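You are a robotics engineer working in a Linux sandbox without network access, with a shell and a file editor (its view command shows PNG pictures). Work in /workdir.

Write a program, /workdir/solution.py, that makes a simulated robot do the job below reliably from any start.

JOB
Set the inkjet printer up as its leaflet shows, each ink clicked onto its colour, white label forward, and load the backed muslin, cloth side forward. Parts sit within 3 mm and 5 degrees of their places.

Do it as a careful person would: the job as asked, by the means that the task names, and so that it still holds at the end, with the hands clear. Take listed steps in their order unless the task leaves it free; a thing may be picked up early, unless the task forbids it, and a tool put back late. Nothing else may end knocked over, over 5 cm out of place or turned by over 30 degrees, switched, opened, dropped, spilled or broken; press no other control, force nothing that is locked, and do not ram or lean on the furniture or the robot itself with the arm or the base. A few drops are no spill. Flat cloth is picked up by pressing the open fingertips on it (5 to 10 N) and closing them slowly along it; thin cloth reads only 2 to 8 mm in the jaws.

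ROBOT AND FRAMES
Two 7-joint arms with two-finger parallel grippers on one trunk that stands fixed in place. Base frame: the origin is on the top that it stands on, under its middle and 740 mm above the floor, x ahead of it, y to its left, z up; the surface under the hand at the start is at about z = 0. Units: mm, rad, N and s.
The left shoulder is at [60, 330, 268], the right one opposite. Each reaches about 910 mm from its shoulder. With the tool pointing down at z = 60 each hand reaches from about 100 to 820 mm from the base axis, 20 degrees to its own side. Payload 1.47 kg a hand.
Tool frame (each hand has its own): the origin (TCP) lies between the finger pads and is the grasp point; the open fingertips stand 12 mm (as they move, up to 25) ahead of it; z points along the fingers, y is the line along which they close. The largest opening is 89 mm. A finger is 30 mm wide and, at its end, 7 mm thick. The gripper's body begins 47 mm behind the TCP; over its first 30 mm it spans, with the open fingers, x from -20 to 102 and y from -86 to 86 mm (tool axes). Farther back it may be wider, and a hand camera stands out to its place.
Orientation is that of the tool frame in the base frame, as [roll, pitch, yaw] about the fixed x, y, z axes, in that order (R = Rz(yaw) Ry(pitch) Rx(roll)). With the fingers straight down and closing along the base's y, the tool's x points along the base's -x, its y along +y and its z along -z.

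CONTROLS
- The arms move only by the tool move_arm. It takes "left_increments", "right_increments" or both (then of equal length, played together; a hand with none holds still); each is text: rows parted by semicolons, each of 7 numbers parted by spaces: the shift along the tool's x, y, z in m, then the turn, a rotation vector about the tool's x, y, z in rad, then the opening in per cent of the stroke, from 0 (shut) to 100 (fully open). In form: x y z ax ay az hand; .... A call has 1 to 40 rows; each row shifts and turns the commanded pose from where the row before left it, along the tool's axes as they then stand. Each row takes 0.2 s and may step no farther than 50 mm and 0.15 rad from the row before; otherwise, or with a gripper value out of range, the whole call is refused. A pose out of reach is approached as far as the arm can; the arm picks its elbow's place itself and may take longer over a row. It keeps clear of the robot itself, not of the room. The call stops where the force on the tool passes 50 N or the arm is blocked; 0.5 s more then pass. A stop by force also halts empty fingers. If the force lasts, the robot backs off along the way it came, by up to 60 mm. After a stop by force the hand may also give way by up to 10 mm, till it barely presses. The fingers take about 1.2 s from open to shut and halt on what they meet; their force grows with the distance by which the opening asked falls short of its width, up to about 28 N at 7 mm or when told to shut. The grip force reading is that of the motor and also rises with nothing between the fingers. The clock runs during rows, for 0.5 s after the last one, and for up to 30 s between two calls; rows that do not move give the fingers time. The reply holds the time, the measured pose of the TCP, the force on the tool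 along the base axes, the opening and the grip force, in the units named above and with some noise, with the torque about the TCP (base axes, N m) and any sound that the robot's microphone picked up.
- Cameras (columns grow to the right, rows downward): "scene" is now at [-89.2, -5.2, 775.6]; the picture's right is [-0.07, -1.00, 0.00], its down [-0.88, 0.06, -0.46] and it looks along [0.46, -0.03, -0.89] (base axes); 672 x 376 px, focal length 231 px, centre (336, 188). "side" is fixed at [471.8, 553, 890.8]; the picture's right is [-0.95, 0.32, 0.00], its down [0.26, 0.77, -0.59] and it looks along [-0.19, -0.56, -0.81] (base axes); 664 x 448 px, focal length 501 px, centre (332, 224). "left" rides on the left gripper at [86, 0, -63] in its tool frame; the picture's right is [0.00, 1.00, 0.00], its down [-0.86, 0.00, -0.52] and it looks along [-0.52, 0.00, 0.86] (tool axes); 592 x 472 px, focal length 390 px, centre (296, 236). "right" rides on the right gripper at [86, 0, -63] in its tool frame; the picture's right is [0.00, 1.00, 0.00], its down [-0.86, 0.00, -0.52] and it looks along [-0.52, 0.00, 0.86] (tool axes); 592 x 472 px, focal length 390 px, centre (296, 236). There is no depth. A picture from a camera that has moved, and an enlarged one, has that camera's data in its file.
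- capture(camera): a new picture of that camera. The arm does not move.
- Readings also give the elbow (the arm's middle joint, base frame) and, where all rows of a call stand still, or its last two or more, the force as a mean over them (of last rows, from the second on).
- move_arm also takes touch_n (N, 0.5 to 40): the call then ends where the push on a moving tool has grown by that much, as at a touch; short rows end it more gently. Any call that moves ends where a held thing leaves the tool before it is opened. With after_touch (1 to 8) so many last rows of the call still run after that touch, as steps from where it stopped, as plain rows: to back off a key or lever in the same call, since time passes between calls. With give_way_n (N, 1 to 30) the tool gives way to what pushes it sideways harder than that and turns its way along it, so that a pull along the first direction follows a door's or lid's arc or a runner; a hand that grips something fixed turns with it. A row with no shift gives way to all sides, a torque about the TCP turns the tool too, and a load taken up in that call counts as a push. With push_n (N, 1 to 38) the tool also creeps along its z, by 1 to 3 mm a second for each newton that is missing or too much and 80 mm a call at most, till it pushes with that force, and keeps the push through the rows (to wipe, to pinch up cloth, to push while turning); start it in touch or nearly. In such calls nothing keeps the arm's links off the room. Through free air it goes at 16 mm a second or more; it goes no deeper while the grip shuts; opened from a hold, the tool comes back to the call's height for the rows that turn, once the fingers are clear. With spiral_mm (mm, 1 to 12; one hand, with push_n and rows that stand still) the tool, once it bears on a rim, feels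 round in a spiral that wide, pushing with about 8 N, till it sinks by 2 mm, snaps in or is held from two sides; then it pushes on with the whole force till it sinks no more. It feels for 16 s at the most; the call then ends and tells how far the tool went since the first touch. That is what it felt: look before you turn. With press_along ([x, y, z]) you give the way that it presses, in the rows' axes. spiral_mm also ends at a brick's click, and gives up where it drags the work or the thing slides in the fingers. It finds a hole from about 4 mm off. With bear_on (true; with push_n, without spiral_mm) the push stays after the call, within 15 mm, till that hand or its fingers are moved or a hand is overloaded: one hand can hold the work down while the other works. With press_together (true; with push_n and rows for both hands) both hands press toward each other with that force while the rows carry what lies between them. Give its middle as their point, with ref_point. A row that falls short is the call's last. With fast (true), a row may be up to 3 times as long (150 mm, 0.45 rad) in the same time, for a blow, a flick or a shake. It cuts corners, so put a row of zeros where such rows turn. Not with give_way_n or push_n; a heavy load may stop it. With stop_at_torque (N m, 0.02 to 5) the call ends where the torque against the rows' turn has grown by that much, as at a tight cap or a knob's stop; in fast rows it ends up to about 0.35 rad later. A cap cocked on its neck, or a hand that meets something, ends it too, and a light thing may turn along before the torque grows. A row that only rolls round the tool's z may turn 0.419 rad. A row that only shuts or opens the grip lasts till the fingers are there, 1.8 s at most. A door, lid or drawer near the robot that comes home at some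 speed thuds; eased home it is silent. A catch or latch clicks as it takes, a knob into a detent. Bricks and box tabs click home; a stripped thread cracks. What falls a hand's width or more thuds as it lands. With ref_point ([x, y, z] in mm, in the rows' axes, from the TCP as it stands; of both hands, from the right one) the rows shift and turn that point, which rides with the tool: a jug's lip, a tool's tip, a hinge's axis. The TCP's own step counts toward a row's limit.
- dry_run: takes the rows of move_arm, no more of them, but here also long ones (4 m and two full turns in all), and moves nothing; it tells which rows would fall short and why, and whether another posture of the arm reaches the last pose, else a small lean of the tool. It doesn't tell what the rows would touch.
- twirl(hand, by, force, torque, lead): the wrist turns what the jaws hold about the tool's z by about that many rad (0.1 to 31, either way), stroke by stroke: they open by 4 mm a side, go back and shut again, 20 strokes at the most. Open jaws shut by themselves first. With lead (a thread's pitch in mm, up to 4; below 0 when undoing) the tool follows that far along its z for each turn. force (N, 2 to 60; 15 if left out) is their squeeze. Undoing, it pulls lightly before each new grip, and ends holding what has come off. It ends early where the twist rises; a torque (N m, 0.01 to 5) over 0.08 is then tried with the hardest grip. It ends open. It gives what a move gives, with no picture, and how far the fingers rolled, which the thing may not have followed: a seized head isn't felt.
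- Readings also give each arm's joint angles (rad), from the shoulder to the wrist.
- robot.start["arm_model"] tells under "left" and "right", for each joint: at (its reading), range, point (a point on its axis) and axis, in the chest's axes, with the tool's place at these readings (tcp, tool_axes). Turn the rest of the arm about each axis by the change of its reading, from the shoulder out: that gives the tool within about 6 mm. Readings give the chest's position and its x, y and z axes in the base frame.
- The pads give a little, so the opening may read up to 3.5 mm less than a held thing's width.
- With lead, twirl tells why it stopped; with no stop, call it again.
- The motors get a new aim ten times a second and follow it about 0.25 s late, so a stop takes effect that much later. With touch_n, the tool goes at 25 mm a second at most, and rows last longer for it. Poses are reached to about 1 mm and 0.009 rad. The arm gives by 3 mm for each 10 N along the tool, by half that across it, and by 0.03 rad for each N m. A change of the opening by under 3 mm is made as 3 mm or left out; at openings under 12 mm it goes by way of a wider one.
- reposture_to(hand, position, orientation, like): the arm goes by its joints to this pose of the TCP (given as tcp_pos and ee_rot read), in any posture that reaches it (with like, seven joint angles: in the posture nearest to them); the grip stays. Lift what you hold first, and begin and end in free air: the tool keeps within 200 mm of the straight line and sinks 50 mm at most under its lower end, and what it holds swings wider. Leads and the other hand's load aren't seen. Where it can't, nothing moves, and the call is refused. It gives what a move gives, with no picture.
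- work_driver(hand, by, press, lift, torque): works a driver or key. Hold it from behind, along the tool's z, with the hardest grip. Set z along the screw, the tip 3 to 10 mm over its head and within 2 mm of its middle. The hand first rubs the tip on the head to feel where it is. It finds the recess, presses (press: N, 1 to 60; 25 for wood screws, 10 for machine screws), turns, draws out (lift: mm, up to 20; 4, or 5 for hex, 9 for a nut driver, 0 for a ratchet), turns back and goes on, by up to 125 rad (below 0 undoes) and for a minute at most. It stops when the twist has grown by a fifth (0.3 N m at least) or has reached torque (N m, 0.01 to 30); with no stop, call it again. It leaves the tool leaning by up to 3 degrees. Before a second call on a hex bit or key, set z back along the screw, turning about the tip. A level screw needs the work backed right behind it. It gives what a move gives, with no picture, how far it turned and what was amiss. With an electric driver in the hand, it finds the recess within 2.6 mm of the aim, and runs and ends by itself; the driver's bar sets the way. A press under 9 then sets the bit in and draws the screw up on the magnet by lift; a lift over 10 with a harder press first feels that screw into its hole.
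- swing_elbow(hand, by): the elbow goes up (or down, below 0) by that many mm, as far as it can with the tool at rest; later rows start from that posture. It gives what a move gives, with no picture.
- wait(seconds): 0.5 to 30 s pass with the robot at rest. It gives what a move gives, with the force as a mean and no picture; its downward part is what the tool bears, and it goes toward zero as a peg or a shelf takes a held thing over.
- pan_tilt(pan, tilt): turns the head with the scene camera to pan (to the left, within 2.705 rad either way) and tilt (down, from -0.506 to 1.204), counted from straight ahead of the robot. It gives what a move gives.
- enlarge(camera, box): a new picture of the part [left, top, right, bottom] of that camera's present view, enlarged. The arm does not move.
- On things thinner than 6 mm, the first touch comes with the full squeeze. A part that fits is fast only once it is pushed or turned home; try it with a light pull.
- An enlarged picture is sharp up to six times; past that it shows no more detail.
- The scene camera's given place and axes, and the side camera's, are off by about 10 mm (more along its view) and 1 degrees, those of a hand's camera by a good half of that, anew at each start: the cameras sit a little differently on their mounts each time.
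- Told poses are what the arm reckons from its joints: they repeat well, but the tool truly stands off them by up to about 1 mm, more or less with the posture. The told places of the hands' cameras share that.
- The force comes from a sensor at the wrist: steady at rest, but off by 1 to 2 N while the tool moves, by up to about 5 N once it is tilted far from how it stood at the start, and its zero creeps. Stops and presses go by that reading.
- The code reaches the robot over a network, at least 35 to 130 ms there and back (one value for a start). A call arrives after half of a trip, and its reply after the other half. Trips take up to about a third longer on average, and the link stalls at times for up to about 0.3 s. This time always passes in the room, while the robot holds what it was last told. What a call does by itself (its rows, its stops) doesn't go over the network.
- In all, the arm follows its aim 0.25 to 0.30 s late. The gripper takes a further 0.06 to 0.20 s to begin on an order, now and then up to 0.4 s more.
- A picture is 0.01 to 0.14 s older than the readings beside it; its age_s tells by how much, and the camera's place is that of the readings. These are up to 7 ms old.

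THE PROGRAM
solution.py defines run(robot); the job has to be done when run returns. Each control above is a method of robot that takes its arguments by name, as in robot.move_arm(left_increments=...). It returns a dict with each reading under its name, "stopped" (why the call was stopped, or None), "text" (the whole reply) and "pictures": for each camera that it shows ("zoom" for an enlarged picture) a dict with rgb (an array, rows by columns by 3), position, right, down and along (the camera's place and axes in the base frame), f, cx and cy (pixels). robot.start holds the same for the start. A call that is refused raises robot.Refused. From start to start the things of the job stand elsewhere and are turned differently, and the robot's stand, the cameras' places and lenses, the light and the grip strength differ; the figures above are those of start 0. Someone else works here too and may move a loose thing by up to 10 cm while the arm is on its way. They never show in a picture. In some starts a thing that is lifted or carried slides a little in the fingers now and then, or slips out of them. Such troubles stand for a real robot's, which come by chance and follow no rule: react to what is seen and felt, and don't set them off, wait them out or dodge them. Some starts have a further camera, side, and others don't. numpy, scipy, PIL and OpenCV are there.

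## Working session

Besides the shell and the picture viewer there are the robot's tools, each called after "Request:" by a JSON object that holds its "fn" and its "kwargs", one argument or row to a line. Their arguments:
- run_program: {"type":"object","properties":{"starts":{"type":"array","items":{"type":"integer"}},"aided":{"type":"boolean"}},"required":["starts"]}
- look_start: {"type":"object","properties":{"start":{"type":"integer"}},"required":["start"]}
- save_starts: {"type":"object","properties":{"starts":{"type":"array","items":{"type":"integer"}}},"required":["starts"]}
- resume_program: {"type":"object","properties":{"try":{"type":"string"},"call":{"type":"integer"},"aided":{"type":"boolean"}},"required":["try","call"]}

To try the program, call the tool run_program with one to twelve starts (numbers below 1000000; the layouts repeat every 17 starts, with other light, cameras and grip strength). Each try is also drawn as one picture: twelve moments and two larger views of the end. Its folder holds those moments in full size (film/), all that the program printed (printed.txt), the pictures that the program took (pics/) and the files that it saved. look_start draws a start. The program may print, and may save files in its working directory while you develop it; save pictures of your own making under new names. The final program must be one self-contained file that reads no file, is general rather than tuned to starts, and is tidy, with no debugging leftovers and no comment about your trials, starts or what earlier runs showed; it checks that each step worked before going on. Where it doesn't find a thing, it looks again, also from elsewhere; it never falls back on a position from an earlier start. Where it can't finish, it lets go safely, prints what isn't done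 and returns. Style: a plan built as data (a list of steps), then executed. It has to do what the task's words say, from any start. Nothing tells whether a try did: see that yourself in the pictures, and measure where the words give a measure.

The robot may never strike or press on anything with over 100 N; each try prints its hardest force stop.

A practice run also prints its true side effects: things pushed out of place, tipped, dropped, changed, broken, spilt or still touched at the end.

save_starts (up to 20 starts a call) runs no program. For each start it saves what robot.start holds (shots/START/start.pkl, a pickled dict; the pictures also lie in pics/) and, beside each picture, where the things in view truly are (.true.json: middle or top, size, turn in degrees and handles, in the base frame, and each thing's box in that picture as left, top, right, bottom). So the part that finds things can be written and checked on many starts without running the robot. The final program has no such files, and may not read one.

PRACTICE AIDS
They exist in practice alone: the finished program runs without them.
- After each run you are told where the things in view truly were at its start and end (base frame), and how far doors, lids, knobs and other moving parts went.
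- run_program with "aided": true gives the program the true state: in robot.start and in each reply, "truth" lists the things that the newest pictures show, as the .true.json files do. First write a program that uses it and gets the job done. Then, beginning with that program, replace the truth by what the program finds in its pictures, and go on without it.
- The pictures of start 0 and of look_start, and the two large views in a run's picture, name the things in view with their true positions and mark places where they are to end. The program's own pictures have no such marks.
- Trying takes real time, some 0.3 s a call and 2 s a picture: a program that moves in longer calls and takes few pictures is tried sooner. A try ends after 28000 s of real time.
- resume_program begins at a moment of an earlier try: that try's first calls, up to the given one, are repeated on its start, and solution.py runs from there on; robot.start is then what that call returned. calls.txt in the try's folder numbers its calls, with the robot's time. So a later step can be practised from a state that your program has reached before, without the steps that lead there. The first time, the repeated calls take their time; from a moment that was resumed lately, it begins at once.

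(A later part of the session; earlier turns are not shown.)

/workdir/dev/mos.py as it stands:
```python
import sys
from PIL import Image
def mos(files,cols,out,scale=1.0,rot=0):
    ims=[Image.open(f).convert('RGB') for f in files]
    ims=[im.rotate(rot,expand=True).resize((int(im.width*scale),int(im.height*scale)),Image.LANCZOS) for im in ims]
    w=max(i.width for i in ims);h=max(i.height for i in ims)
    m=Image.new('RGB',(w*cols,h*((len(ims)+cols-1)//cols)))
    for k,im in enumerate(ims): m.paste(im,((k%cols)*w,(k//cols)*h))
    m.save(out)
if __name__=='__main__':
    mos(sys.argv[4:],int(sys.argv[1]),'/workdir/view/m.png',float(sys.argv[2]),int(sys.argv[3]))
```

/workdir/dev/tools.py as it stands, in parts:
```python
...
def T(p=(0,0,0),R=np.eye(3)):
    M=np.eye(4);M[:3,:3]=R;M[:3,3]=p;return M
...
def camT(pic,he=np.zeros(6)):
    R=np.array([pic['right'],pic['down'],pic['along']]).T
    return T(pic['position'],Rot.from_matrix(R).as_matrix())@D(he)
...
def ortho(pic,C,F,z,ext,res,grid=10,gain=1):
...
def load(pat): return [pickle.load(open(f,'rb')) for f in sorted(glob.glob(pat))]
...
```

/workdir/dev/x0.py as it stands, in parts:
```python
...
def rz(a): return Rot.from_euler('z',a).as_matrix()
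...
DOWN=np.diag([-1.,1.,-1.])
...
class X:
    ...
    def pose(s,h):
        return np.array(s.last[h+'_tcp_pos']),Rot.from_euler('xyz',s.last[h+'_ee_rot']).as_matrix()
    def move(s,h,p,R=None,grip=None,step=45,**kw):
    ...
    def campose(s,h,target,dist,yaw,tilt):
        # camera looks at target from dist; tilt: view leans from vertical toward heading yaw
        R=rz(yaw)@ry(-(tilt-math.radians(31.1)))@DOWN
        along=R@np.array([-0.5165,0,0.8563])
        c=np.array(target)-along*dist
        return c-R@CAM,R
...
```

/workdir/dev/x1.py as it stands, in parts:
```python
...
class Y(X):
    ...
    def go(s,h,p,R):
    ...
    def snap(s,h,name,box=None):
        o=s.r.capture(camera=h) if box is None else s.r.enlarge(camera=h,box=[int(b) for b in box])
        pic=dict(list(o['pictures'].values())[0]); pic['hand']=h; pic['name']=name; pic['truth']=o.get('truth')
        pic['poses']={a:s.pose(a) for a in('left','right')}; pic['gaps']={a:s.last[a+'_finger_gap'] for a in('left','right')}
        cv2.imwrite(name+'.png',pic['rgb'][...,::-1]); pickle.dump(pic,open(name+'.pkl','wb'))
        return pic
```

View /workdir/view/m.png

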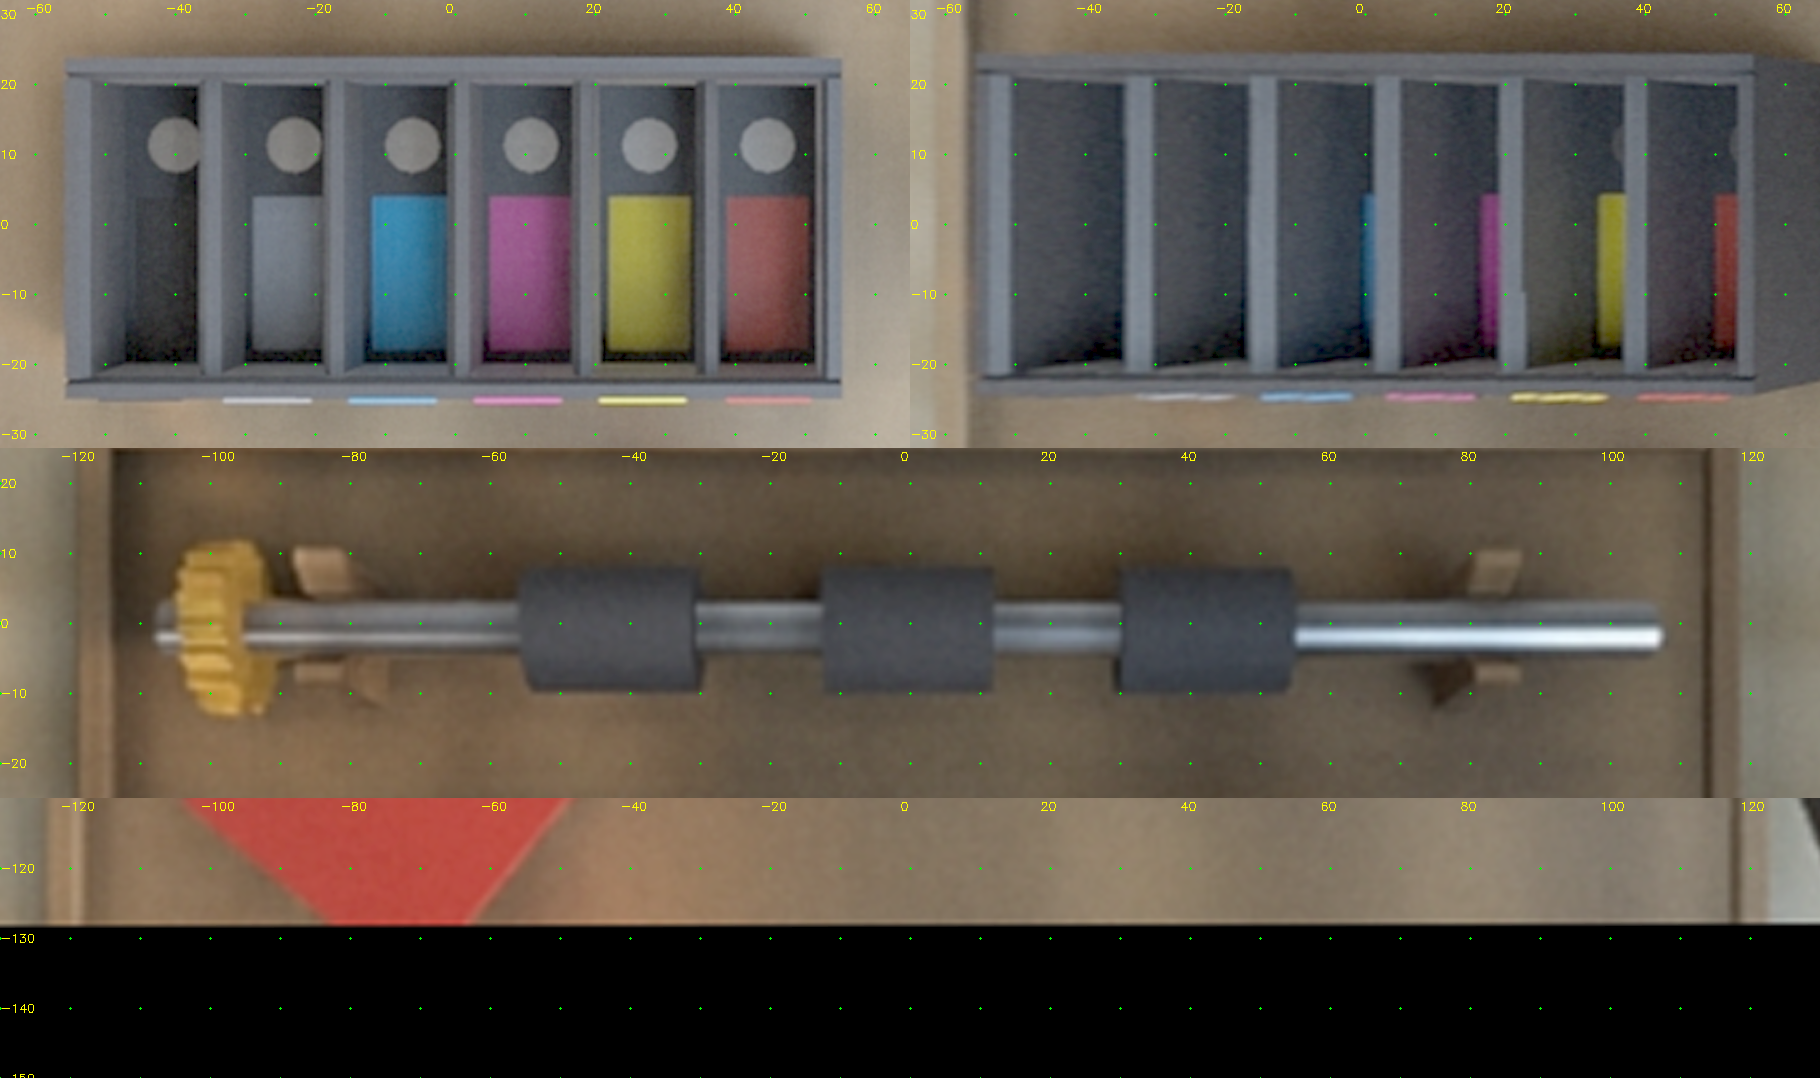

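```bash
cd /workdir; cat > solution.py <<'EOF'
import sys; sys.path.insert(0,'/workdir/dev')
from x1 import *
def run(robot):
    x=Y(robot)
    x.go('left',[300,400,400],rz(math.pi)@DOWN)
    x.go('right',[330,-130,300],rz(math.pi/2)@DOWN)
    p,R=x.campose('left',[330,-130,380],420,-math.pi/2,math.pi/2)
    x.go('left',p,R)
    for nm,yaw in(('a',math.pi/2),('b',math.pi)):
        x.go('right',[330,-130,300],rz(yaw)@DOWN)
        for g in (100,60,30,0):
            x.move('right',[330,-130,300],grip=g)
            x.snap('left','g%s%d'%(nm,g),[130,20,462,340] )
            if nm=='a': x.snap('right','own%d'%g)
        x.snap('left','gfull'+nm)
    x.snap('left','gtip',[246,290,346,370])
    x.go('left',[300,400,400],rz(math.pi)@DOWN)
    # motion tests
    def raw(rows,**kw):
        p0,R0=x.pose('right'); x.last=robot.move_arm(right_increments=rows,**kw); p,R=x.pose('right')
        print(rows,'->',p,p-p0,Rot.from_matrix(R@R0.T).as_rotvec()*1000,x.last['right_finger_gap'],x.last['time_s'])
    for i in range(3): raw('0 0 0 0 0 0 0')
    for i in range(5): raw('0.0003 0 0 0 0 0 0')
    for i in range(4): raw('0 0.001 0 0 0 0 0')
    for i in range(3): raw('0 0 0.01 0 0 0 0')
    for i in range(3): raw('0 0 0 0.002 0 0 0')
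    for i in range(2): raw('0 0 -0.04 0 0 0.1 0;0 0 0 0 0 0 0;0 0 0 0 0 0 0')
    for g in (10,20,25,30,40,50,55,60,70,80,90,100): raw('0 0 0 0 0 0 %d'%g)
    print(robot.dry_run(right_increments='0.3 0 0 0 0 0 50;0 0 0 0 0 3 50;0 -0.9 0 0 0 0 50'))
    print(robot.wait(seconds=0.5))
EOF
```

```text
(no output)
```

Request:
{"fn": "run_program", "kwargs": {
  "starts": [2]
}}

```text
start 2: the program ran to its end; ended at 62 s after 63 calls; force stops 0; side effects: none; picture: runs/005_start2/film.png
truly, at the start (base frame, mm): inkjet printer middle [321.0, -27.0, 48.0], turned -85.0 degrees; feed roller middle [440.0, -330.0, 22.0], turned -90.0 degrees; waste ink pad middle [370.0, -400.0, 28.0], turned -90.0 degrees; print head middle [370.0, -290.0, 17.0], turned -90.0 degrees; printer cover middle [282.0, 272.0, 16.0], turned -91.0 degrees; sheet support middle [445.0, 269.0, 59.0], turned -91.0 degrees; backed muslin sheet middle [397.0, 270.0, 80.0], turned -91.0 degrees; black ink cartridge middle [303.0, -260.0, 26.0], turned -90.0 degrees; grey ink cartridge middle [151.0, -414.0, 7.0], turned 4.0 degrees; blue ink cartridge middle [303.0, -330.0, 26.0], turned -90.0 degrees; pink ink cartridge middle [293.0, -474.0, 20.0], turned 95.0 degrees; yellow ink cartridge middle [257.0, -371.0, 13.0], turned -21.0 degrees; red ink cartridge middle [232.0, -258.0, 13.0], turned 82.0 degrees; printer leaflet middle [607.0, -331.0, 133.0], turned -92.0 degrees; ink tank board middle [335.0, -330.0, 15.0], turned -90.0 degrees; green t-shirt middle [326.0, -612.0, 32.0], its own corners (two of the hem, then the upper outer ends) [[331.0, -691.0, 1.0], [322.0, -619.0, 1.0], [424.0, -562.0, 1.0], [249.0, -667.0, 1.0]], the middle of its top edge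 [348.0, -528.0, 5.0], 20% lying open
truly, at the end (base frame, mm): inkjet printer middle [321.0, -27.0, 48.0], turned -85.0 degrees; feed roller middle [440.0, -330.0, 22.0], turned -90.0 degrees; waste ink pad middle [370.0, -400.0, 28.0], turned -90.0 degrees; print head middle [370.0, -290.0, 17.0], turned -90.0 degrees; printer cover middle [282.0, 272.0, 16.0], turned -91.0 degrees; sheet support middle [445.0, 269.0, 59.0], turned -91.0 degrees; backed muslin sheet middle [397.0, 270.0, 80.0], turned -91.0 degrees; black ink cartridge middle [303.0, -260.0, 26.0], turned -90.0 degrees; grey ink cartridge middle [151.0, -414.0, 7.0], turned 4.0 degrees; blue ink cartridge middle [303.0, -330.0, 26.0], turned -90.0 degrees; pink ink cartridge middle [293.0, -474.0, 20.0], turned 95.0 degrees; yellow ink cartridge middle [257.0, -371.0, 13.0], turned -21.0 degrees; red ink cartridge middle [232.0, -258.0, 13.0], turned 82.0 degrees; ink tank board middle [335.0, -330.0, 15.0], turned -90.0 degrees; printer cover board middle [340.0, 271.0, 17.0], turned -91.0 degrees; printer leaflet middle [607.0, -331.0, 133.0], turned -92.0 degrees
 [0. 0. 0.] 44.8 53.2
0 0 0 0 0 0 55 -> [ 331.5 -135.2  350.4] [0. 0. 0.] [0. 0. 0.] 48.9 54.6
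0 0 0 0 0 0 60 -> [ 331.5 -135.2  350.3] [ 0.   0.  -0.1] [0. 0. 0.] 52.8 55.6
0 0 0 0 0 0 70 -> [ 331.6 -135.2  350.3] [0.1 0.  0. ] [0. 0. 0.] 62.0 56.7
0 0 0 0 0 0 80 -> [ 331.6 -135.2  351.1] [0.  0.  0.8] [ 0.  0. -2.] 70.8 57.9
0 0 0 0 0 0 90 -> [ 331.6 -135.2  351.1] [0. 0. 0.] [0. 0. 0.] 79.9 59.1
0 0 0 0 0 0 100 -> [ 331.6 -135.3  351. ] [ 0.  -0.1 -0.1] [0. 0. 0.] 88.8 60.4
{'stopped': None, 'text': 'right hand would fall short: row 3 (row 3: the arm is stretched; short by 425.0 mm and 0.0 rad; no clear posture reaches the last pose from here)', 'right hand would fall short': 'row 3 (row 3: the arm is stretched; short by 425.0 mm and 0.0 rad; no clear posture reaches the last pose from here)', 'pictures': {}}
{'stopped': None, 'text': 'time_s: 61.6\nleft_tcp_pos: [299.8, 400.1, 400.3]\nleft_ee_rot: [-3.14, -0.002, 0.004]\nleft_contact_force: [0.0, 0.0, -0.2]\nleft_mean force: [-0.01, -0.03, -0.2]\nleft_torque: [0.0, 0.0, 0.01]\nleft_finger_gap: 88.8\nleft_grip_force: 0.1\nleft_joint angles: [-0.278, -0.724, -0.003, 2.155, -0.003, 1.709, -0.278]\nleft_elbow: [-88.9, 288.0, 521.8]\nright_tcp_pos: [331.6, -135.3, 351.0]\nright_ee_rot: [-3.134, 0.0, -0.199]\nright_contact_force: [0.3, 0.3, -0.1]\nright_mean force: [0.19, 0.29, -0.02]\nright_torque: [-0.04, 0.05, 0.0]\nright_finger_gap: 88.8\nright_grip_force: 0.2\nright_joint angles: [0.552, -0.489, 0.051, 2.15, 0.028, 1.477, 0.792]\nright_elbow: [-19.2, -376.0, 550.9]\nchest position: [-0.1, 0.0, 267.8]\nchest axes: [[1.0, 0.0, 0.0], [0.0, 1.0, 0.0], [0.0, 0.0, 1.0]]', 'time_s': 61.6, 'left_tcp_pos': [299.8, 400.1, 400.3], 'left_ee_rot': [-3.14, -0.002, 0.004], 'left_contact_force': [0.0, 0.0, -0.2], 'left_mean force': [-0.01, -0.03, -0.2], 'left_torque': [0.0, 0.0, 0.01], 'left_finger_gap': 88.8, 'left_grip_force':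 0.1, 'left_joint angles': [-0.278, -0.724, -0.003, 2.155, -0.003, 1.709, -0.278], 'left_elbow': [-88.9, 288.0, 521.8], 'right_tcp_pos': [331.6, -135.3, 351.0], 'right_ee_rot': [-3.134, 0.0, -0.199], 'right_contact_force': [0.3, 0.3, -0.1], 'right_mean force': [0.19, 0.29, -0.02], 'right_torque': [-0.04, 0.05, 0.0], 'right_finger_gap': 88.8, 'right_grip_force': 0.2, 'right_joint angles': [0.552, -0.489, 0.051, 2.15, 0.028, 1.477, 0.792], 'right_elbow': [-19.2, -376.0, 550.9], 'chest position': [-0.1, 0.0, 267.8], 'chest axes': [[1.0, 0.0, 0.0], [0.0, 1.0, 0.0], [0.0, 0.0, 1.0]], 'pictures': {}}
```

```bash
cd /workdir/runs/005_start2; grep -e '->' printed.txt | cut -c1-150; cd ../../dev; cat > m5.py <<'EOF'
from tools import *
out=[]
for nm in('a100','a60','a30','a0','b0'):
    p=pickle.load(open('/workdir/runs/005_start2/g%s.pkl'%nm,'rb'))
    t,R=p['poses']['right']
    if nm[0]=='a': F=T(t,np.array([R[:,1],-R[:,2],np.cross(R[:,1],-R[:,2])]).T)
    else: F=T(t,np.array([R[:,0],-R[:,2],np.cross(R[:,0],-R[:,2])]).T)
    print(p['gaps'],F[:3,2])
    ext=(-90,90,-40,220) if nm[0]=='a' else (-70,120,-40,220)
    out.append(ortho(p,camT(p),F,0,ext,3,gain=1.6))
cv2.imwrite('/workdir/view/m.png',np.hstack([out[0],out[1],out[3],out[4]]))
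EOF
python3 m5.py
```

```text
0 0 0 0 0 0 0 -> [ 329.9 -129.9  301.1] [ 0.   0.  -0.1] [0. 0. 0.] 0.0 29.4
0 0 0 0 0 0 0 -> [ 329.9 -129.9  301.1] [0. 0. 0.] [0. 0. 0.] 0.0 30.2
0 0 0 0 0 0 0 -> [ 329.9 -129.9  301.1] [0. 0. 0.] [0. 0. 0.] 0.0 31.1
0.0003 0 0 0 0 0 0 -> [ 330.9 -129.9  300.9] [ 1.   0.  -0.2] [-0.  2.  0.] 0.0 31.9
0.0003 0 0 0 0 0 0 -> [ 330.8 -129.8  300.9] [-0.1  0.1  0. ] [ 0. -2. -0.] 0.0 32.8
0.0003 0 0 0 0 0 0 -> [ 330.8 -129.9  300.9] [ 0.  -0.1  0. ] [0. 0. 0.] 0.0 33.6
0.0003 0 0 0 0 0 0 -> [ 332.  -129.9  301. ] [1.2 0.  0.1] [-0.  2.  0.] 0.0 34.5
0.0003 0 0 0 0 0 0 -> [ 331.9 -129.9  301.1] [-0.1  0.   0.1] [ 0. -2. -0.] 0.0 35.3
0 0.001 0 0 0 0 0 -> [ 331.9 -131.   301. ] [ 0.  -1.1 -0.1] [0. 0. 0.] 0.0 36.1
0 0.001 0 0 0 0 0 -> [ 331.9 -132.2  300.8] [ 0.  -1.2 -0.2] [0. 0. 0.] 0.0 37.0
0 0.001 0 0 0 0 0 -> [ 331.9 -133.1  300.9] [ 0.  -0.9  0.1] [0. 0. 0.] 0.0 37.8
0 0.001 0 0 0 0 0 -> [ 331.8 -134.1  300.8] [-0.1 -1.  -0.1] [0. 0. 0.] 0.0 38.7
0 0 0.01 0 0 0 0 -> [ 331.9 -134.   290.7] [  0.1   0.1 -10.1] [-0.  2.  0.] 0.0 39.5
0 0 0.01 0 0 0 0 -> [ 332. -134.  281.] [ 0.1  0.  -9.7] [0. 0. 0.] 0.0 40.4
0 0 0.01 0 0 0 0 -> [ 331.9 -133.9  270.4] [ -0.1   0.1 -10.6] [0. 0. 0.] 0.0 41.2
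0 0 0 0.002 0 0 0 -> [ 331.9 -134.   270.6] [ 0.  -0.1  0.2] [ 0. -2. -0.] 0.0 42.1
0 0 0 0.002 0 0 0 -> [ 331.9 -134.   270.6] [0. 0. 0.] [8.18 2.02 0.01] 0.0 42.9
0 0 0 0.002 0 0 0 -> [ 331.9 -134.   270.6] [0. 0. 0.] [ 0. -2. -0.] 0.0 43.8
0 0 -0.04 0 0 0.1 0;0 0 0 0 0 0 0;0 0 0 0 0 0 0 -> [ 332.4 -134.7  310.7] [ 0.5 -0.7 40.1] [ -0.81   4.04 -98.  ] 0.0 45.0
0 0 -0.04 0 0 0.1 0;0 0 0 0 0 0 0;0 0 0 0 0 0 0 -> [ 331.5 -135.1  350.6] [-0.9 -0.4 39.9] [   1.69   -2.27 -101.  ] 0.0 46.3
0 0 0 0 0 0 10 -> [ 331.5 -135.1  350.5] [ 0.   0.  -0.1] [0. 0. 0.] 9.9 47.5
0 0 0 0 0 0 20 -> [ 331.5 -135.1  350.5] [0. 0. 0.] [0. 0. 0.] 18.1 48.8
0 0 0 0 0 0 25 -> [ 331.5 -135.1  350.5] [0. 0. 0.] [0. 0. 0.] 22.0 49.8
0 0 0 0 0 0 30 -> [ 331.5 -135.1  350.5] [0. 0. 0.] [0. 0. 0.] 26.7 50.9
0 0 0 0 0 0 40 -> [ 331.5 -135.2  350.4] [ 0.  -0.1 -0.1] [0. 0. 0.] 36.0 52.1
0 0 0 0 0 0 50 -> [ 331.5 -135.2  350.4] [0. 0. 0.] [0. 0. 0.] 44.8 53.2
0 0 0 0 0 0 55 -> [ 331.5 -135.2  350.4] [0. 0. 0.] [0. 0. 0.] 48.9 54.6
0 0 0 0 0 0 60 -> [ 331.5 -135.2  350.3] [ 0.   0.  -0.1] [0. 0. 0.] 52.8 55.6
0 0 0 0 0 0 70 -> [ 331.6 -135.2  350.3] [0.1 0.  0. ] [0. 0. 0.] 62.0 56.7
0 0 0 0 0 0 80 -> [ 331.6 -135.2  351.1] [0.  0.  0.8] [ 0.  0. -2.] 70.8 57.9
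0 0 0 0 0 0 90 -> [ 331.6 -135.2  351.1] [0. 0. 0.] [0. 0. 0.] 79.9 59.1
0 0 0 0 0 0 100 -> [ 331.6 -135.3  351. ] [ 0.  -0.1 -0.1] [0. 0. 0.] 88.8 60.4
{'left': 88.8, 'right': 88.8} [ 0.  1. -0.]
{'left': 88.8, 'right': 52.8} [ 0.  1. -0.]
{'left': 88.8, 'right': 26.7} [ 0.  1. -0.]
{'left': 88.8, 'right': 0.0} [ 0.  1. -0.]
{'left': 88.8, 'right': 0.0} [ 0. -1.  0.]
```

View /workdir/view/m.png

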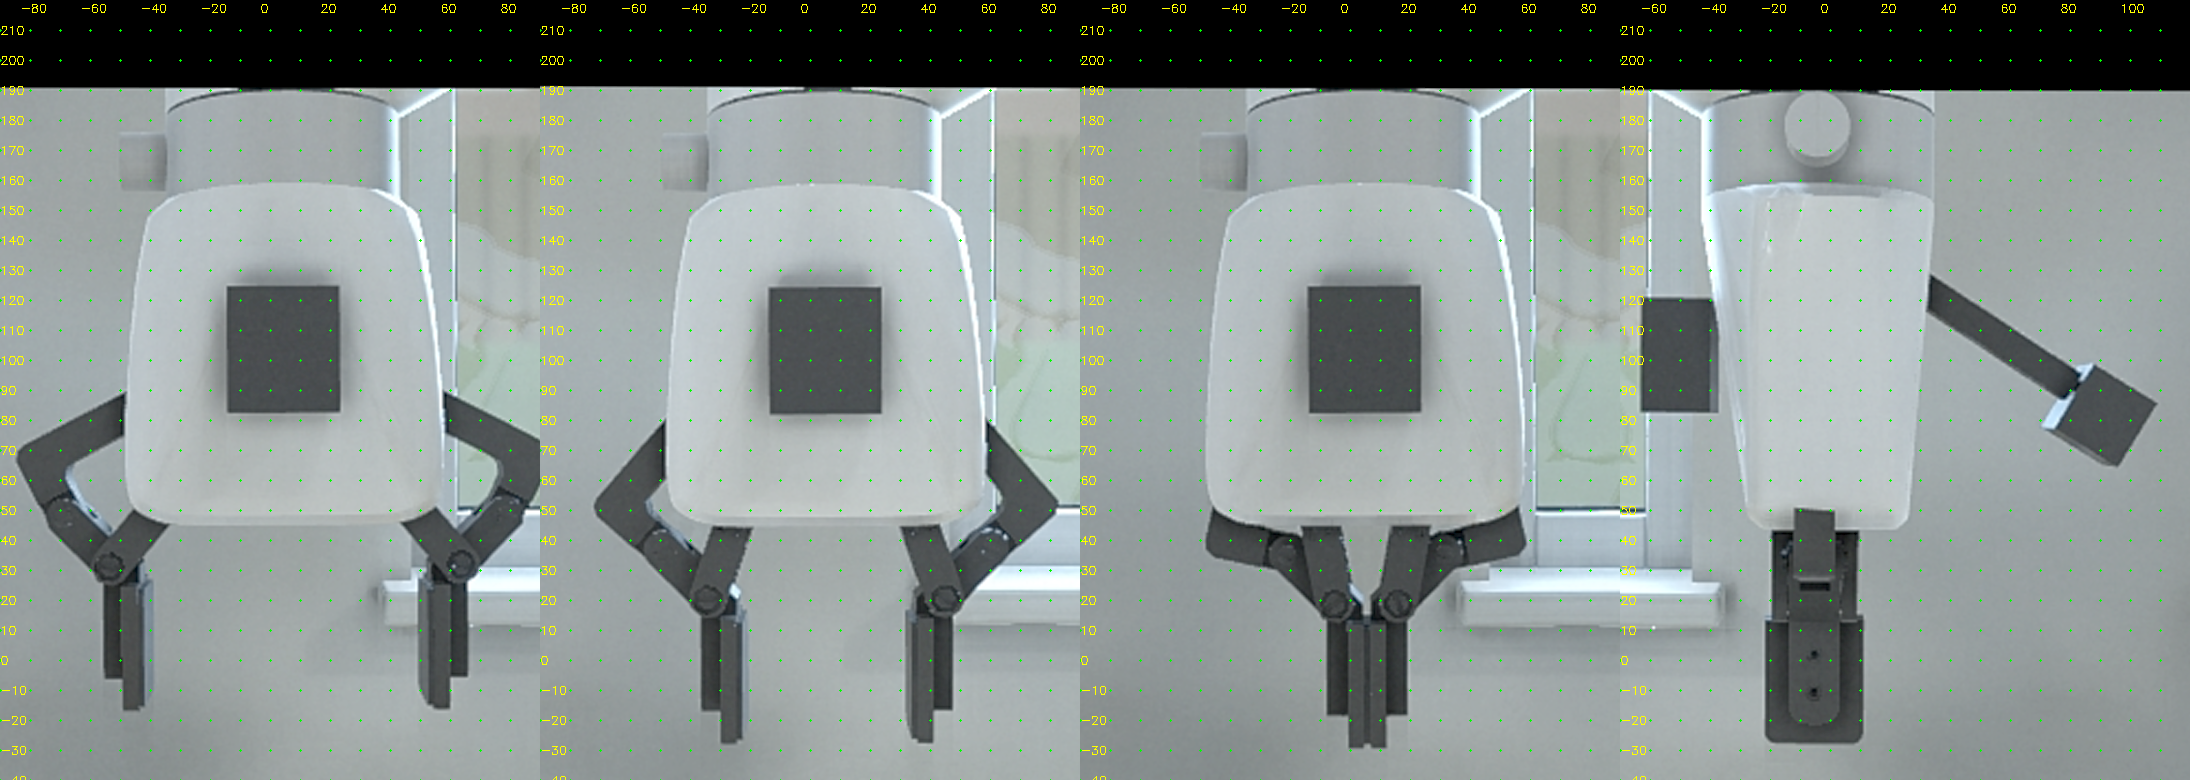

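```bash
cd /workdir; cat >> dev/x1.py <<'EOF'
def tip(g): return 12+math.sqrt(55**2-(35.465-(88.8-g)/2)**2)-42.04
class Z(Y):
    def show(s,h,tag=''):
        o=s.last; extra={k:v for k,v in o.items() if not k.startswith(('left','right','chest','head')) and k not in('text','pictures','truth')}
        print('  ',tag,o[h+'_tcp_pos'],'F',o[h+'_contact_force'],'T',o[h+'_torque'],'gap',o[h+'_finger_gap'],o[h+'_grip_force'],extra)
    def mv(s,h,p=None,R=None,gap=None,dz=None,step=45,**kw):
        import io,contextlib
        p0,R0=s.pose(h)
        if p is None: p=p0+[0,0,dz or 0]
        with contextlib.redirect_stdout(io.StringIO()): s.move(h,p,R,None if gap is None else gap/.888,step=step,**kw)
    def setgap(s,h,g):
        s.grip[h]=g/.888; s.last=s.r.move_arm(**{h+'_increments':'0 0 0 0 0 0 %.1f'%s.grip[h]})
    def pick(s,h,xy,ztip,R,w,op=12):
        s.go(h,[*xy,230],R); s.setgap(h,w+op); s.mv(h,[*xy,ztip+tip(w)+20],R); s.mv(h,[*xy,ztip+tip(w)],R,touch_n=8); s.show(h,'at')
        s.setgap(h,0); s.show(h,'grip'); s.mv(h,[*xy,230],R); s.show(h,'lift')
    def put(s,h,xy,zt,R,w,f=8,zfrom=130):
        s.go(h,[*xy,230],R); s.mv(h,[*xy,zfrom+tip(w)],R); s.show(h,'hover'); s.snap(h,'hov%d'%len(s.log)); s.log.append(0)
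        s.mv(h,[*xy,zt+tip(w)],R,touch_n=f,step=4); s.show(h,'down tip z %.1f'%(s.pose(h)[0][2]-tip(w)))
    def press(s,h,xy,zfrom,zt,R,f=30):
        s.mv(h,[*s.pose(h)[0][:2],zfrom+30+24],R); s.setgap(h,0); s.mv(h,[*xy,zfrom+24.2],R)
        s.mv(h,[*xy,zt+24.2],R,touch_n=3,step=3); s.show(h,'touch tip z %.1f'%(s.pose(h)[0][2]-24.2))
        for i in range(14):
            s.last=s.r.move_arm(**{h+'_increments':'0 0 0.001 0 0 0 0'}); s.show(h,'push tip z %.1f'%(s.pose(h)[0][2]-24.2))
            if s.last[h+'_contact_force'][2]>f: break
        s.mv(h,[*xy,230],R)
EOF
cat > solution.py <<'EOF'
import sys; sys.path.insert(0,'/workdir/dev')
from x1 import *
def run(robot):
    x=Z(robot); a=math.radians(-84.58); P=lambda u,v:(rz(a)@[u,v,0])[:2]+[320.6,-27.1]; r=math.radians
    def view(h,name,t,d,yaw,tilt,zoom=1):
        p,R=x.campose(h,t,d,r(yaw),r(tilt))
        if x.go(h,p,R):
            if x.grip[h]>0 : x.setgap(h,88.8)
            x.snap(h,name,None if zoom==1 else [296-296/zoom,236-236/zoom,296+296/zoom,236+236/zoom])
    x.go('right',[220,-490,400],rz(r(135))@DOWN)
    for k,(yaw,tilt) in enumerate([(180,5),(90,30),(-90,30),(180,35)]): view('left','lpr%d'%k,[321,-27,60],350,yaw,tilt)
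    x.go('left',[220,490,400],rz(r(-135))@DOWN)
    view('right','corner',[*P(110,-80),92],200,a*57.3+0,40,5)
    view('right','bearing',[*P(82,22),66],220,a*57.3+180,50,5)
    view('right','slot',[*P(45,74),90],200,a*57.3+0,15,3.5)
    view('right','cradle',[440,-400,10],220,90,55,2.2)
    h='right'
    x.pick(h,(439.3,-330),14,rz(r(90))@DOWN,18); R=rz(a+math.pi)@DOWN
    x.put(h,P(0,22),50,R,18); x.setgap(h,22); x.press(h,P(0,22),85,60,R)
    x.pick(h,(370,-400),32,rz(r(180))@DOWN,36); R=rz(a+r(-90))@DOWN
    x.put(h,P(72,-36),55,R,36); x.setgap(h,43); x.press(h,P(72,-36),90,70,R)
    x.pick(h,(370,-290),20,rz(r(90))@DOWN,49); R=rz(a+math.pi)@DOWN
    x.put(h,P(-35,-36),48,R,49); x.setgap(h,55); x.press(h,P(-35,-36),70,50,R)
    x.pick(h,(303,-260),36,rz(r(180))@DOWN,14); R=rz(a+r(-90))@DOWN
    x.put(h,P(-80,-36),82,R,14); x.setgap(h,20); x.press(h,P(-80,-36),95,70,R,38)
    x.pick(h,(303,-330),36,rz(r(180))@DOWN,14); R=rz(a+r(-90))@DOWN
    x.put(h,P(-44,-36),62,R,14); x.setgap(h,20); x.press(h,P(-44,-36),95,70,R,38)
    x.grip[h]=100
    for k,(yaw,tilt) in enumerate([(180,5),(90,30),(-90,30),(180,35)]): view('right','done%d'%k,[321,-27,60],300,yaw,tilt,1.5)
EOF
```

```text
(no output)
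```

Request:
{"fn": "run_program", "kwargs": {
  "starts": [2],
  "aided": true
}}

```text
start 2: the program ran to its end; ended at 242 s after 187 calls; force stops 0; side effects: none; picture: runs/006_start2/film.png
truly, at the start (base frame, mm): inkjet printer middle [321.0, -27.0, 48.0], turned -85.0 degrees; feed roller middle [440.0, -330.0, 22.0], turned -90.0 degrees; waste ink pad middle [370.0, -400.0, 28.0], turned -90.0 degrees; print head middle [370.0, -290.0, 17.0], turned -90.0 degrees; printer cover middle [282.0, 272.0, 16.0], turned -91.0 degrees; sheet support middle [445.0, 269.0, 59.0], turned -91.0 degrees; backed muslin sheet middle [397.0, 270.0, 80.0], turned -91.0 degrees; black ink cartridge middle [303.0, -260.0, 26.0], turned -90.0 degrees; grey ink cartridge middle [151.0, -414.0, 7.0], turned 4.0 degrees; blue ink cartridge middle [303.0, -330.0, 26.0], turned -90.0 degrees; pink ink cartridge middle [293.0, -474.0, 20.0], turned 95.0 degrees; yellow ink cartridge middle [257.0, -371.0, 13.0], turned -21.0 degrees; red ink cartridge middle [232.0, -258.0, 13.0], turned 82.0 degrees; printer leaflet middle [607.0, -331.0, 133.0], turned -92.0 degrees; ink tank board middle [335.0, -330.0, 15.0], turned -90.0 degrees; green t-shirt middle [326.0, -612.0, 32.0], its own corners (two of the hem, then the upper outer ends) [[331.0, -691.0, 1.0], [322.0, -619.0, 1.0], [424.0, -562.0, 1.0], [249.0, -667.0, 1.0]], the middle of its top edge [348.0, -528.0, 5.0], 20% lying open
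truly, at the end (base frame, mm): inkjet printer middle [321.0, -27.0, 48.0], turned -85.0 degrees; feed roller middle [343.0, -25.0, 66.0], turned -85.0 degrees; waste ink pad middle [292.0, -102.0, 56.0], turned -85.0 degrees; print head middle [282.0, 4.0, 48.0], turned -85.0 degrees; printer cover middle [282.0, 272.0, 16.0], turned -91.0 degrees; sheet support middle [445.0, 269.0, 59.0], turned -91.0 degrees; backed muslin sheet middle [397.0, 270.0, 80.0], turned -91.0 degrees; black ink cartridge middle [278.0, 49.0, 67.0], turned -84.0 degrees; grey ink cartridge middle [151.0, -414.0, 7.0], turned 4.0 degrees; blue ink cartridge middle [281.0, 14.0, 67.0], turned -85.0 degrees; pink ink cartridge middle [293.0, -474.0, 20.0], turned 95.0 degrees; yellow ink cartridge middle [257.0, -371.0, 13.0], turned -125.0 degrees; red ink cartridge middle [232.0, -258.0, 13.0], turned 151.0 degrees; printer cover board middle [340.0, 271.0, 17.0], turned -91.0 degrees; ink tank board middle [335.0, -330.0, 15.0], turned -90.0 degrees; printer leaflet middle [607.0, -331.0, 133.0], turned -92.0 degrees
12.6] F [-0.4, -0.5, 2.7] T [-0.01, 0.03, -0.01] gap 0.0 22.3 {'stopped': None, 'time_s': 214.4}
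   push tip z 88.4 [280.4, 13.9, 112.6] F [-1.2, -1.4, 5.0] T [-0.05, 0.05, 0.0] gap 0.0 22.8 {'stopped': None, 'time_s': 215.2}
   push tip z 88.3 [280.5, 14.3, 112.5] F [-1.8, -1.2, 6.5] T [-0.05, 0.08, -0.02] gap 0.0 23.1 {'stopped': None, 'time_s': 216.1}
   push tip z 88.3 [280.5, 14.3, 112.5] F [-2.2, -1.2, 8.3] T [-0.07, 0.08, 0.02] gap 0.0 22.4 {'stopped': None, 'time_s': 216.9}
   push tip z 88.3 [280.5, 14.6, 112.5] F [-2.6, -1.5, 10.2] T [-0.05, 0.13, 0.01] gap 0.0 23.2 {'stopped': None, 'time_s': 217.8}
   push tip z 88.2 [280.5, 15.1, 112.4] F [-3.4, -2.5, 12.4] T [-0.09, 0.12, -0.04] gap 0.0 22.8 {'stopped': None, 'time_s': 218.6}
   push tip z 88.0 [280.5, 15.0, 112.2] F [-4.1, -2.0, 14.0] T [-0.09, 0.11, -0.05] gap 0.0 22.4 {'stopped': None, 'time_s': 219.4}
   push tip z 88.0 [280.5, 15.2, 112.2] F [-4.2, -2.7, 16.0] T [-0.12, 0.19, -0.08] gap 0.0 23.3 {'stopped': None, 'time_s': 220.3}
   push tip z 87.9 [280.5, 15.4, 112.1] F [-5.0, -3.5, 18.1] T [-0.16, 0.18, -0.07] gap 0.0 22.8 {'stopped': None, 'time_s': 221.1}
   push tip z 87.9 [280.6, 15.5, 112.1] F [-5.1, -3.6, 18.3] T [-0.14, 0.17, -0.06] gap 0.0 22.7 {'stopped': None, 'time_s': 222.0}
   push tip z 87.8 [280.6, 15.9, 112.0] F [-5.5, -4.3, 20.4] T [-0.2, 0.23, -0.07] gap 0.0 23.1 {'stopped': None, 'time_s': 222.8}
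   push tip z 87.8 [280.6, 15.9, 112.0] F [-6.0, -3.9, 22.0] T [-0.17, 0.26, -0.08] gap 0.0 22.4 {'stopped': None, 'time_s': 223.7}
   push tip z 87.7 [280.7, 16.0, 111.9] F [-6.6, -4.6, 24.1] T [-0.22, 0.28, -0.08] gap 0.0 22.9 {'stopped': None, 'time_s': 224.5}
   push tip z 87.2 [280.9, 16.7, 111.4] F [-7.0, -4.3, 24.7] T [-0.23, 0.23, -0.06] gap 0.0 22.4 {'stopped': None, 'time_s': 225.4}
go right [297.62 -27.   264.45] err [-0.32  0.3   0.25] [-1.42 -3.47  4.3 ] None dq [ 0. -0.  0.  0. -0. -0. -0.] [ 1.02 -0.48  0.08  2.48 -0.45  0.96  1.32] 228.1
go right [321.   -92.22 255.18] err [0.5  0.12 0.02] [ 0.2   1.59 -0.23] None dq [-0.02  0.    0.01 -0.    0.01 -0.   -0.01] [ 0.75 -0.4   0.    2.35 -0.01  1.2   2.32] 232.5
go right [321.    38.22 255.18] err [ 0.7  -0.02 -0.08] [-2.2   1.59  3.23] None dq [ 0.04  0.   -0.04 -0.   -0.    0.   -0.  ] [ 0.95 -0.09  0.    2.06  0.01  1.15 -0.63] 237.6
go right [402.98 -27.   248.75] err [ 0.12 -0.3   0.25] [ 5.57 -2.08 -5.37] None dq [ 0.1  -0.   -0.11  0.01  0.   -0.01  0.  ] [ 0.7  -0.01  0.    1.98  0.05  1.22  0.69] 241.0
```

```bash
cd /workdir/runs/006_start2; grep -v '^go' printed.txt | sed "s/{'stopped': None, //; s/T \[[^]]*\]//; s/'time_s': [0-9.]*}//" | awk '/push/{n++; if(n%3!=0 && $0 !~ /sound/) next} {print}' | cut -c1-190 | head -75; python3 ../../dev/mos.py 3 1.1 0 corner.png bearing.png slot.png cradle.png hov2.png hov4.png
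```

```text
   at [439.8, -329.1, 39.5] F [0.0, -0.1, 0.2]  gap 30.0 0.0 
   grip [439.8, -330.3, 39.4] F [-1.0, -0.4, 2.7]  gap 17.6 27.9 
   lift [438.4, -329.2, 229.8] F [-0.1, -0.2, -0.9]  gap 17.6 27.8 
   hover [343.1, -25.7, 155.1] F [0.1, -0.1, -0.5]  gap 17.6 27.7 
   down tip z 58.3 [342.6, -25.7, 83.3] F [-1.3, -1.6, 4.2]  gap 17.6 27.8 {'stopped': "stopped in row 21 (right hand): the force on the tool changed by as much as was asked; the commanded p
   touch tip z 74.9 [342.7, -24.6, 99.1] F [-0.2, -0.1, 0.6]  gap 0.0 22.8 {'stopped': "stopped in row 6 (right hand): the force on the tool changed by as much as was asked; the commanded po
   push tip z 74.8 [342.9, -24.6, 99.0] F [-0.3, -0.4, 6.0]  gap 0.0 21.9 
   push tip z 74.9 [344.2, -24.3, 99.1] F [0.1, -3.2, 13.1]  gap 0.0 22.5 
   push tip z 74.8 [345.7, -24.2, 99.0] F [-0.9, -5.1, 17.7]  gap 0.0 23.0 
   push tip z 74.7 [345.7, -24.2, 98.9] F [-3.1, -7.7, 24.4]  gap 0.0 22.9 
   at [369.6, -400.7, 56.3] F [0.0, 0.2, 0.2]  gap 48.4 0.1 
   grip [369.5, -400.6, 56.2] F [0.1, 0.0, 0.3]  gap 36.0 28.1 
   lift [370.3, -399.6, 230.4] F [0.2, 0.0, -0.2]  gap 36.0 27.6 
   hover [290.9, -102.2, 154.2] F [0.4, 0.3, -0.8]  gap 36.0 28.0 
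   down tip z 60.0 [291.8, -101.7, 84.2] F [0.4, -0.2, 0.8]  gap 36.0 28.2 {'stopped': "stopped in row 19 (right hand): the force on the tool changed by as much as was asked; the commanded p
   touch tip z 78.2 [292.0, -101.7, 102.4] F [0.0, -0.3, 0.8]  gap 0.0 22.5 {'stopped': "stopped in row 6 (right hand): the force on the tool changed by as much as was asked; the commanded p
   push tip z 78.2 [291.5, -101.6, 102.4] F [1.0, -1.0, 2.8]  gap 0.0 19.7 
   push tip z 78.1 [291.8, -101.4, 102.3] F [-2.7, -3.4, 10.5]  gap 0.0 22.1 
   push tip z 78.1 [291.8, -101.3, 102.3] F [-5.4, -6.1, 18.2]  gap 0.0 21.9 
   push tip z 78.0 [291.9, -101.3, 102.2] F [-5.5, -9.0, 24.8]  gap 0.0 22.2 
   push tip z 78.0 [291.9, -101.2, 102.2] F [-8.1, -11.7, 32.1]  gap 0.0 21.5 
   at [368.9, -290.7, 43.0] F [0.5, -0.4, -0.3]  gap 60.8 0.2 
   grip [369.4, -290.7, 43.0] F [0.6, -0.1, -0.1]  gap 48.9 27.8 
   lift [369.1, -290.3, 229.7] F [0.4, 0.0, -0.9]  gap 48.9 27.4 
   hover [280.8, 3.5, 152.1] F [0.4, 0.0, -1.3]  gap 48.9 27.8 
   down tip z 51.3 [281.5, 4.1, 74.0] F [-0.6, -1.6, 2.6]  gap 48.9 27.8 {'stopped': "stopped in row 21 (right hand): the force on the tool changed by as much as was asked; the commanded pos
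   touch tip z 57.2 [281.8, 4.7, 81.4] F [0.1, -0.6, 1.0]  gap 0.0 21.5 {'stopped': "stopped in row 7 (right hand): the force on the tool changed by as much as was asked; the commanded pose 
   push tip z 57.0 [281.8, 4.7, 81.2] F [-1.8, -1.5, 6.4]  gap 0.0 21.8 
   push tip z 56.9 [281.9, 4.8, 81.1] F [-3.7, -4.5, 13.5]  gap 0.0 21.7 
   push tip z 56.8 [281.9, 4.7, 81.0] F [-3.9, -7.6, 20.1]  gap 0.0 22.3 
   push tip z 56.7 [281.9, 4.8, 80.9] F [-5.1, -9.5, 24.8]  gap 0.0 21.9 
   at [303.3, -259.4, 60.6] F [0.2, 0.1, 0.0]  gap 26.0 0.0 
   grip [303.2, -259.5, 60.4] F [0.3, 0.2, 0.1]  gap 14.4 27.8 
   lift [303.2, -259.2, 230.5] F [-0.1, 0.0, -0.1]  gap 14.4 27.9 
   hover [277.0, 49.6, 155.1] F [0.0, 0.2, -0.5]  gap 14.4 27.5 
   down tip z 84.0 [277.3, 49.9, 108.9] F [0.4, -0.3, 2.9]  gap 14.4 27.6 
   touch tip z 94.1 [278.0, 49.7, 118.3] F [0.3, 0.0, 0.0]  gap 0.0 22.6 {'stopped': "stopped in row 2 (right hand): the force on the tool changed by as much as was asked; the commanded pose
   push tip z 94.0 [278.2, 50.1, 118.2] F [0.3, 0.3, 1.5]  gap 0.0 22.5 
   push tip z 93.4 [278.0, 50.1, 117.6] F [-0.4, 0.0, 5.5]  gap 0.0 21.8 
   push tip z 90.0 [278.5, 50.2, 114.2] F [-0.7, -0.1, 5.4]  gap 0.0 22.5 
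   push tip z 88.4 [278.4, 50.6, 112.6] F [-1.2, -0.4, 7.7]  gap 0.0 22.8 
   push tip z 87.9 [278.6, 51.2, 112.1] F [-0.9, -0.9, 11.1]  gap 0.0 22.9 
   at [303.1, -329.8, 61.8] F [-0.1, 0.1, 0.0]  gap 26.0 0.0 
   grip [303.1, -329.8, 61.8] F [-0.1, 0.1, 0.0]  gap 14.4 27.5 
   lift [303.2, -330.7, 229.8] F [0.4, -0.1, -0.1]  gap 14.4 27.6 
   hover [281.4, 12.0, 154.4] F [0.4, -0.1, 0.0]  gap 14.4 27.9 
   down tip z 81.9 [282.0, 13.6, 106.8] F [-0.1, -0.2, -1.4]  gap 14.4 28.3 {'stopped': "stopped in row 15 (right hand): the force on the tool changed by as much as was asked; the commanded 
   touch tip z 88.4 [280.3, 13.8, 112.6] F [-0.4, 0.2, 0.8]  gap 0.0 22.1 {'stopped': "stopped in row 4 (right hand): the force on the tool changed by as much as was asked; the commanded pos
   push tip z 88.4 [280.4, 13.9, 112.6] F [-1.2, -1.4, 5.0]  gap 0.0 22.8 
   push tip z 88.3 [280.5, 14.6, 112.5] F [-2.6, -1.5, 10.2]  gap 0.0 23.2 
   push tip z 88.0 [280.5, 15.2, 112.2] F [-4.2, -2.7, 16.0]  gap 0.0 23.3 
   push tip z 87.8 [280.6, 15.9, 112.0] F [-5.5, -4.3, 20.4]  gap 0.0 23.1 
   push tip z 87.2 [280.9, 16.7, 111.4] F [-7.0, -4.3, 24.7]  gap 0.0 22.4 
```

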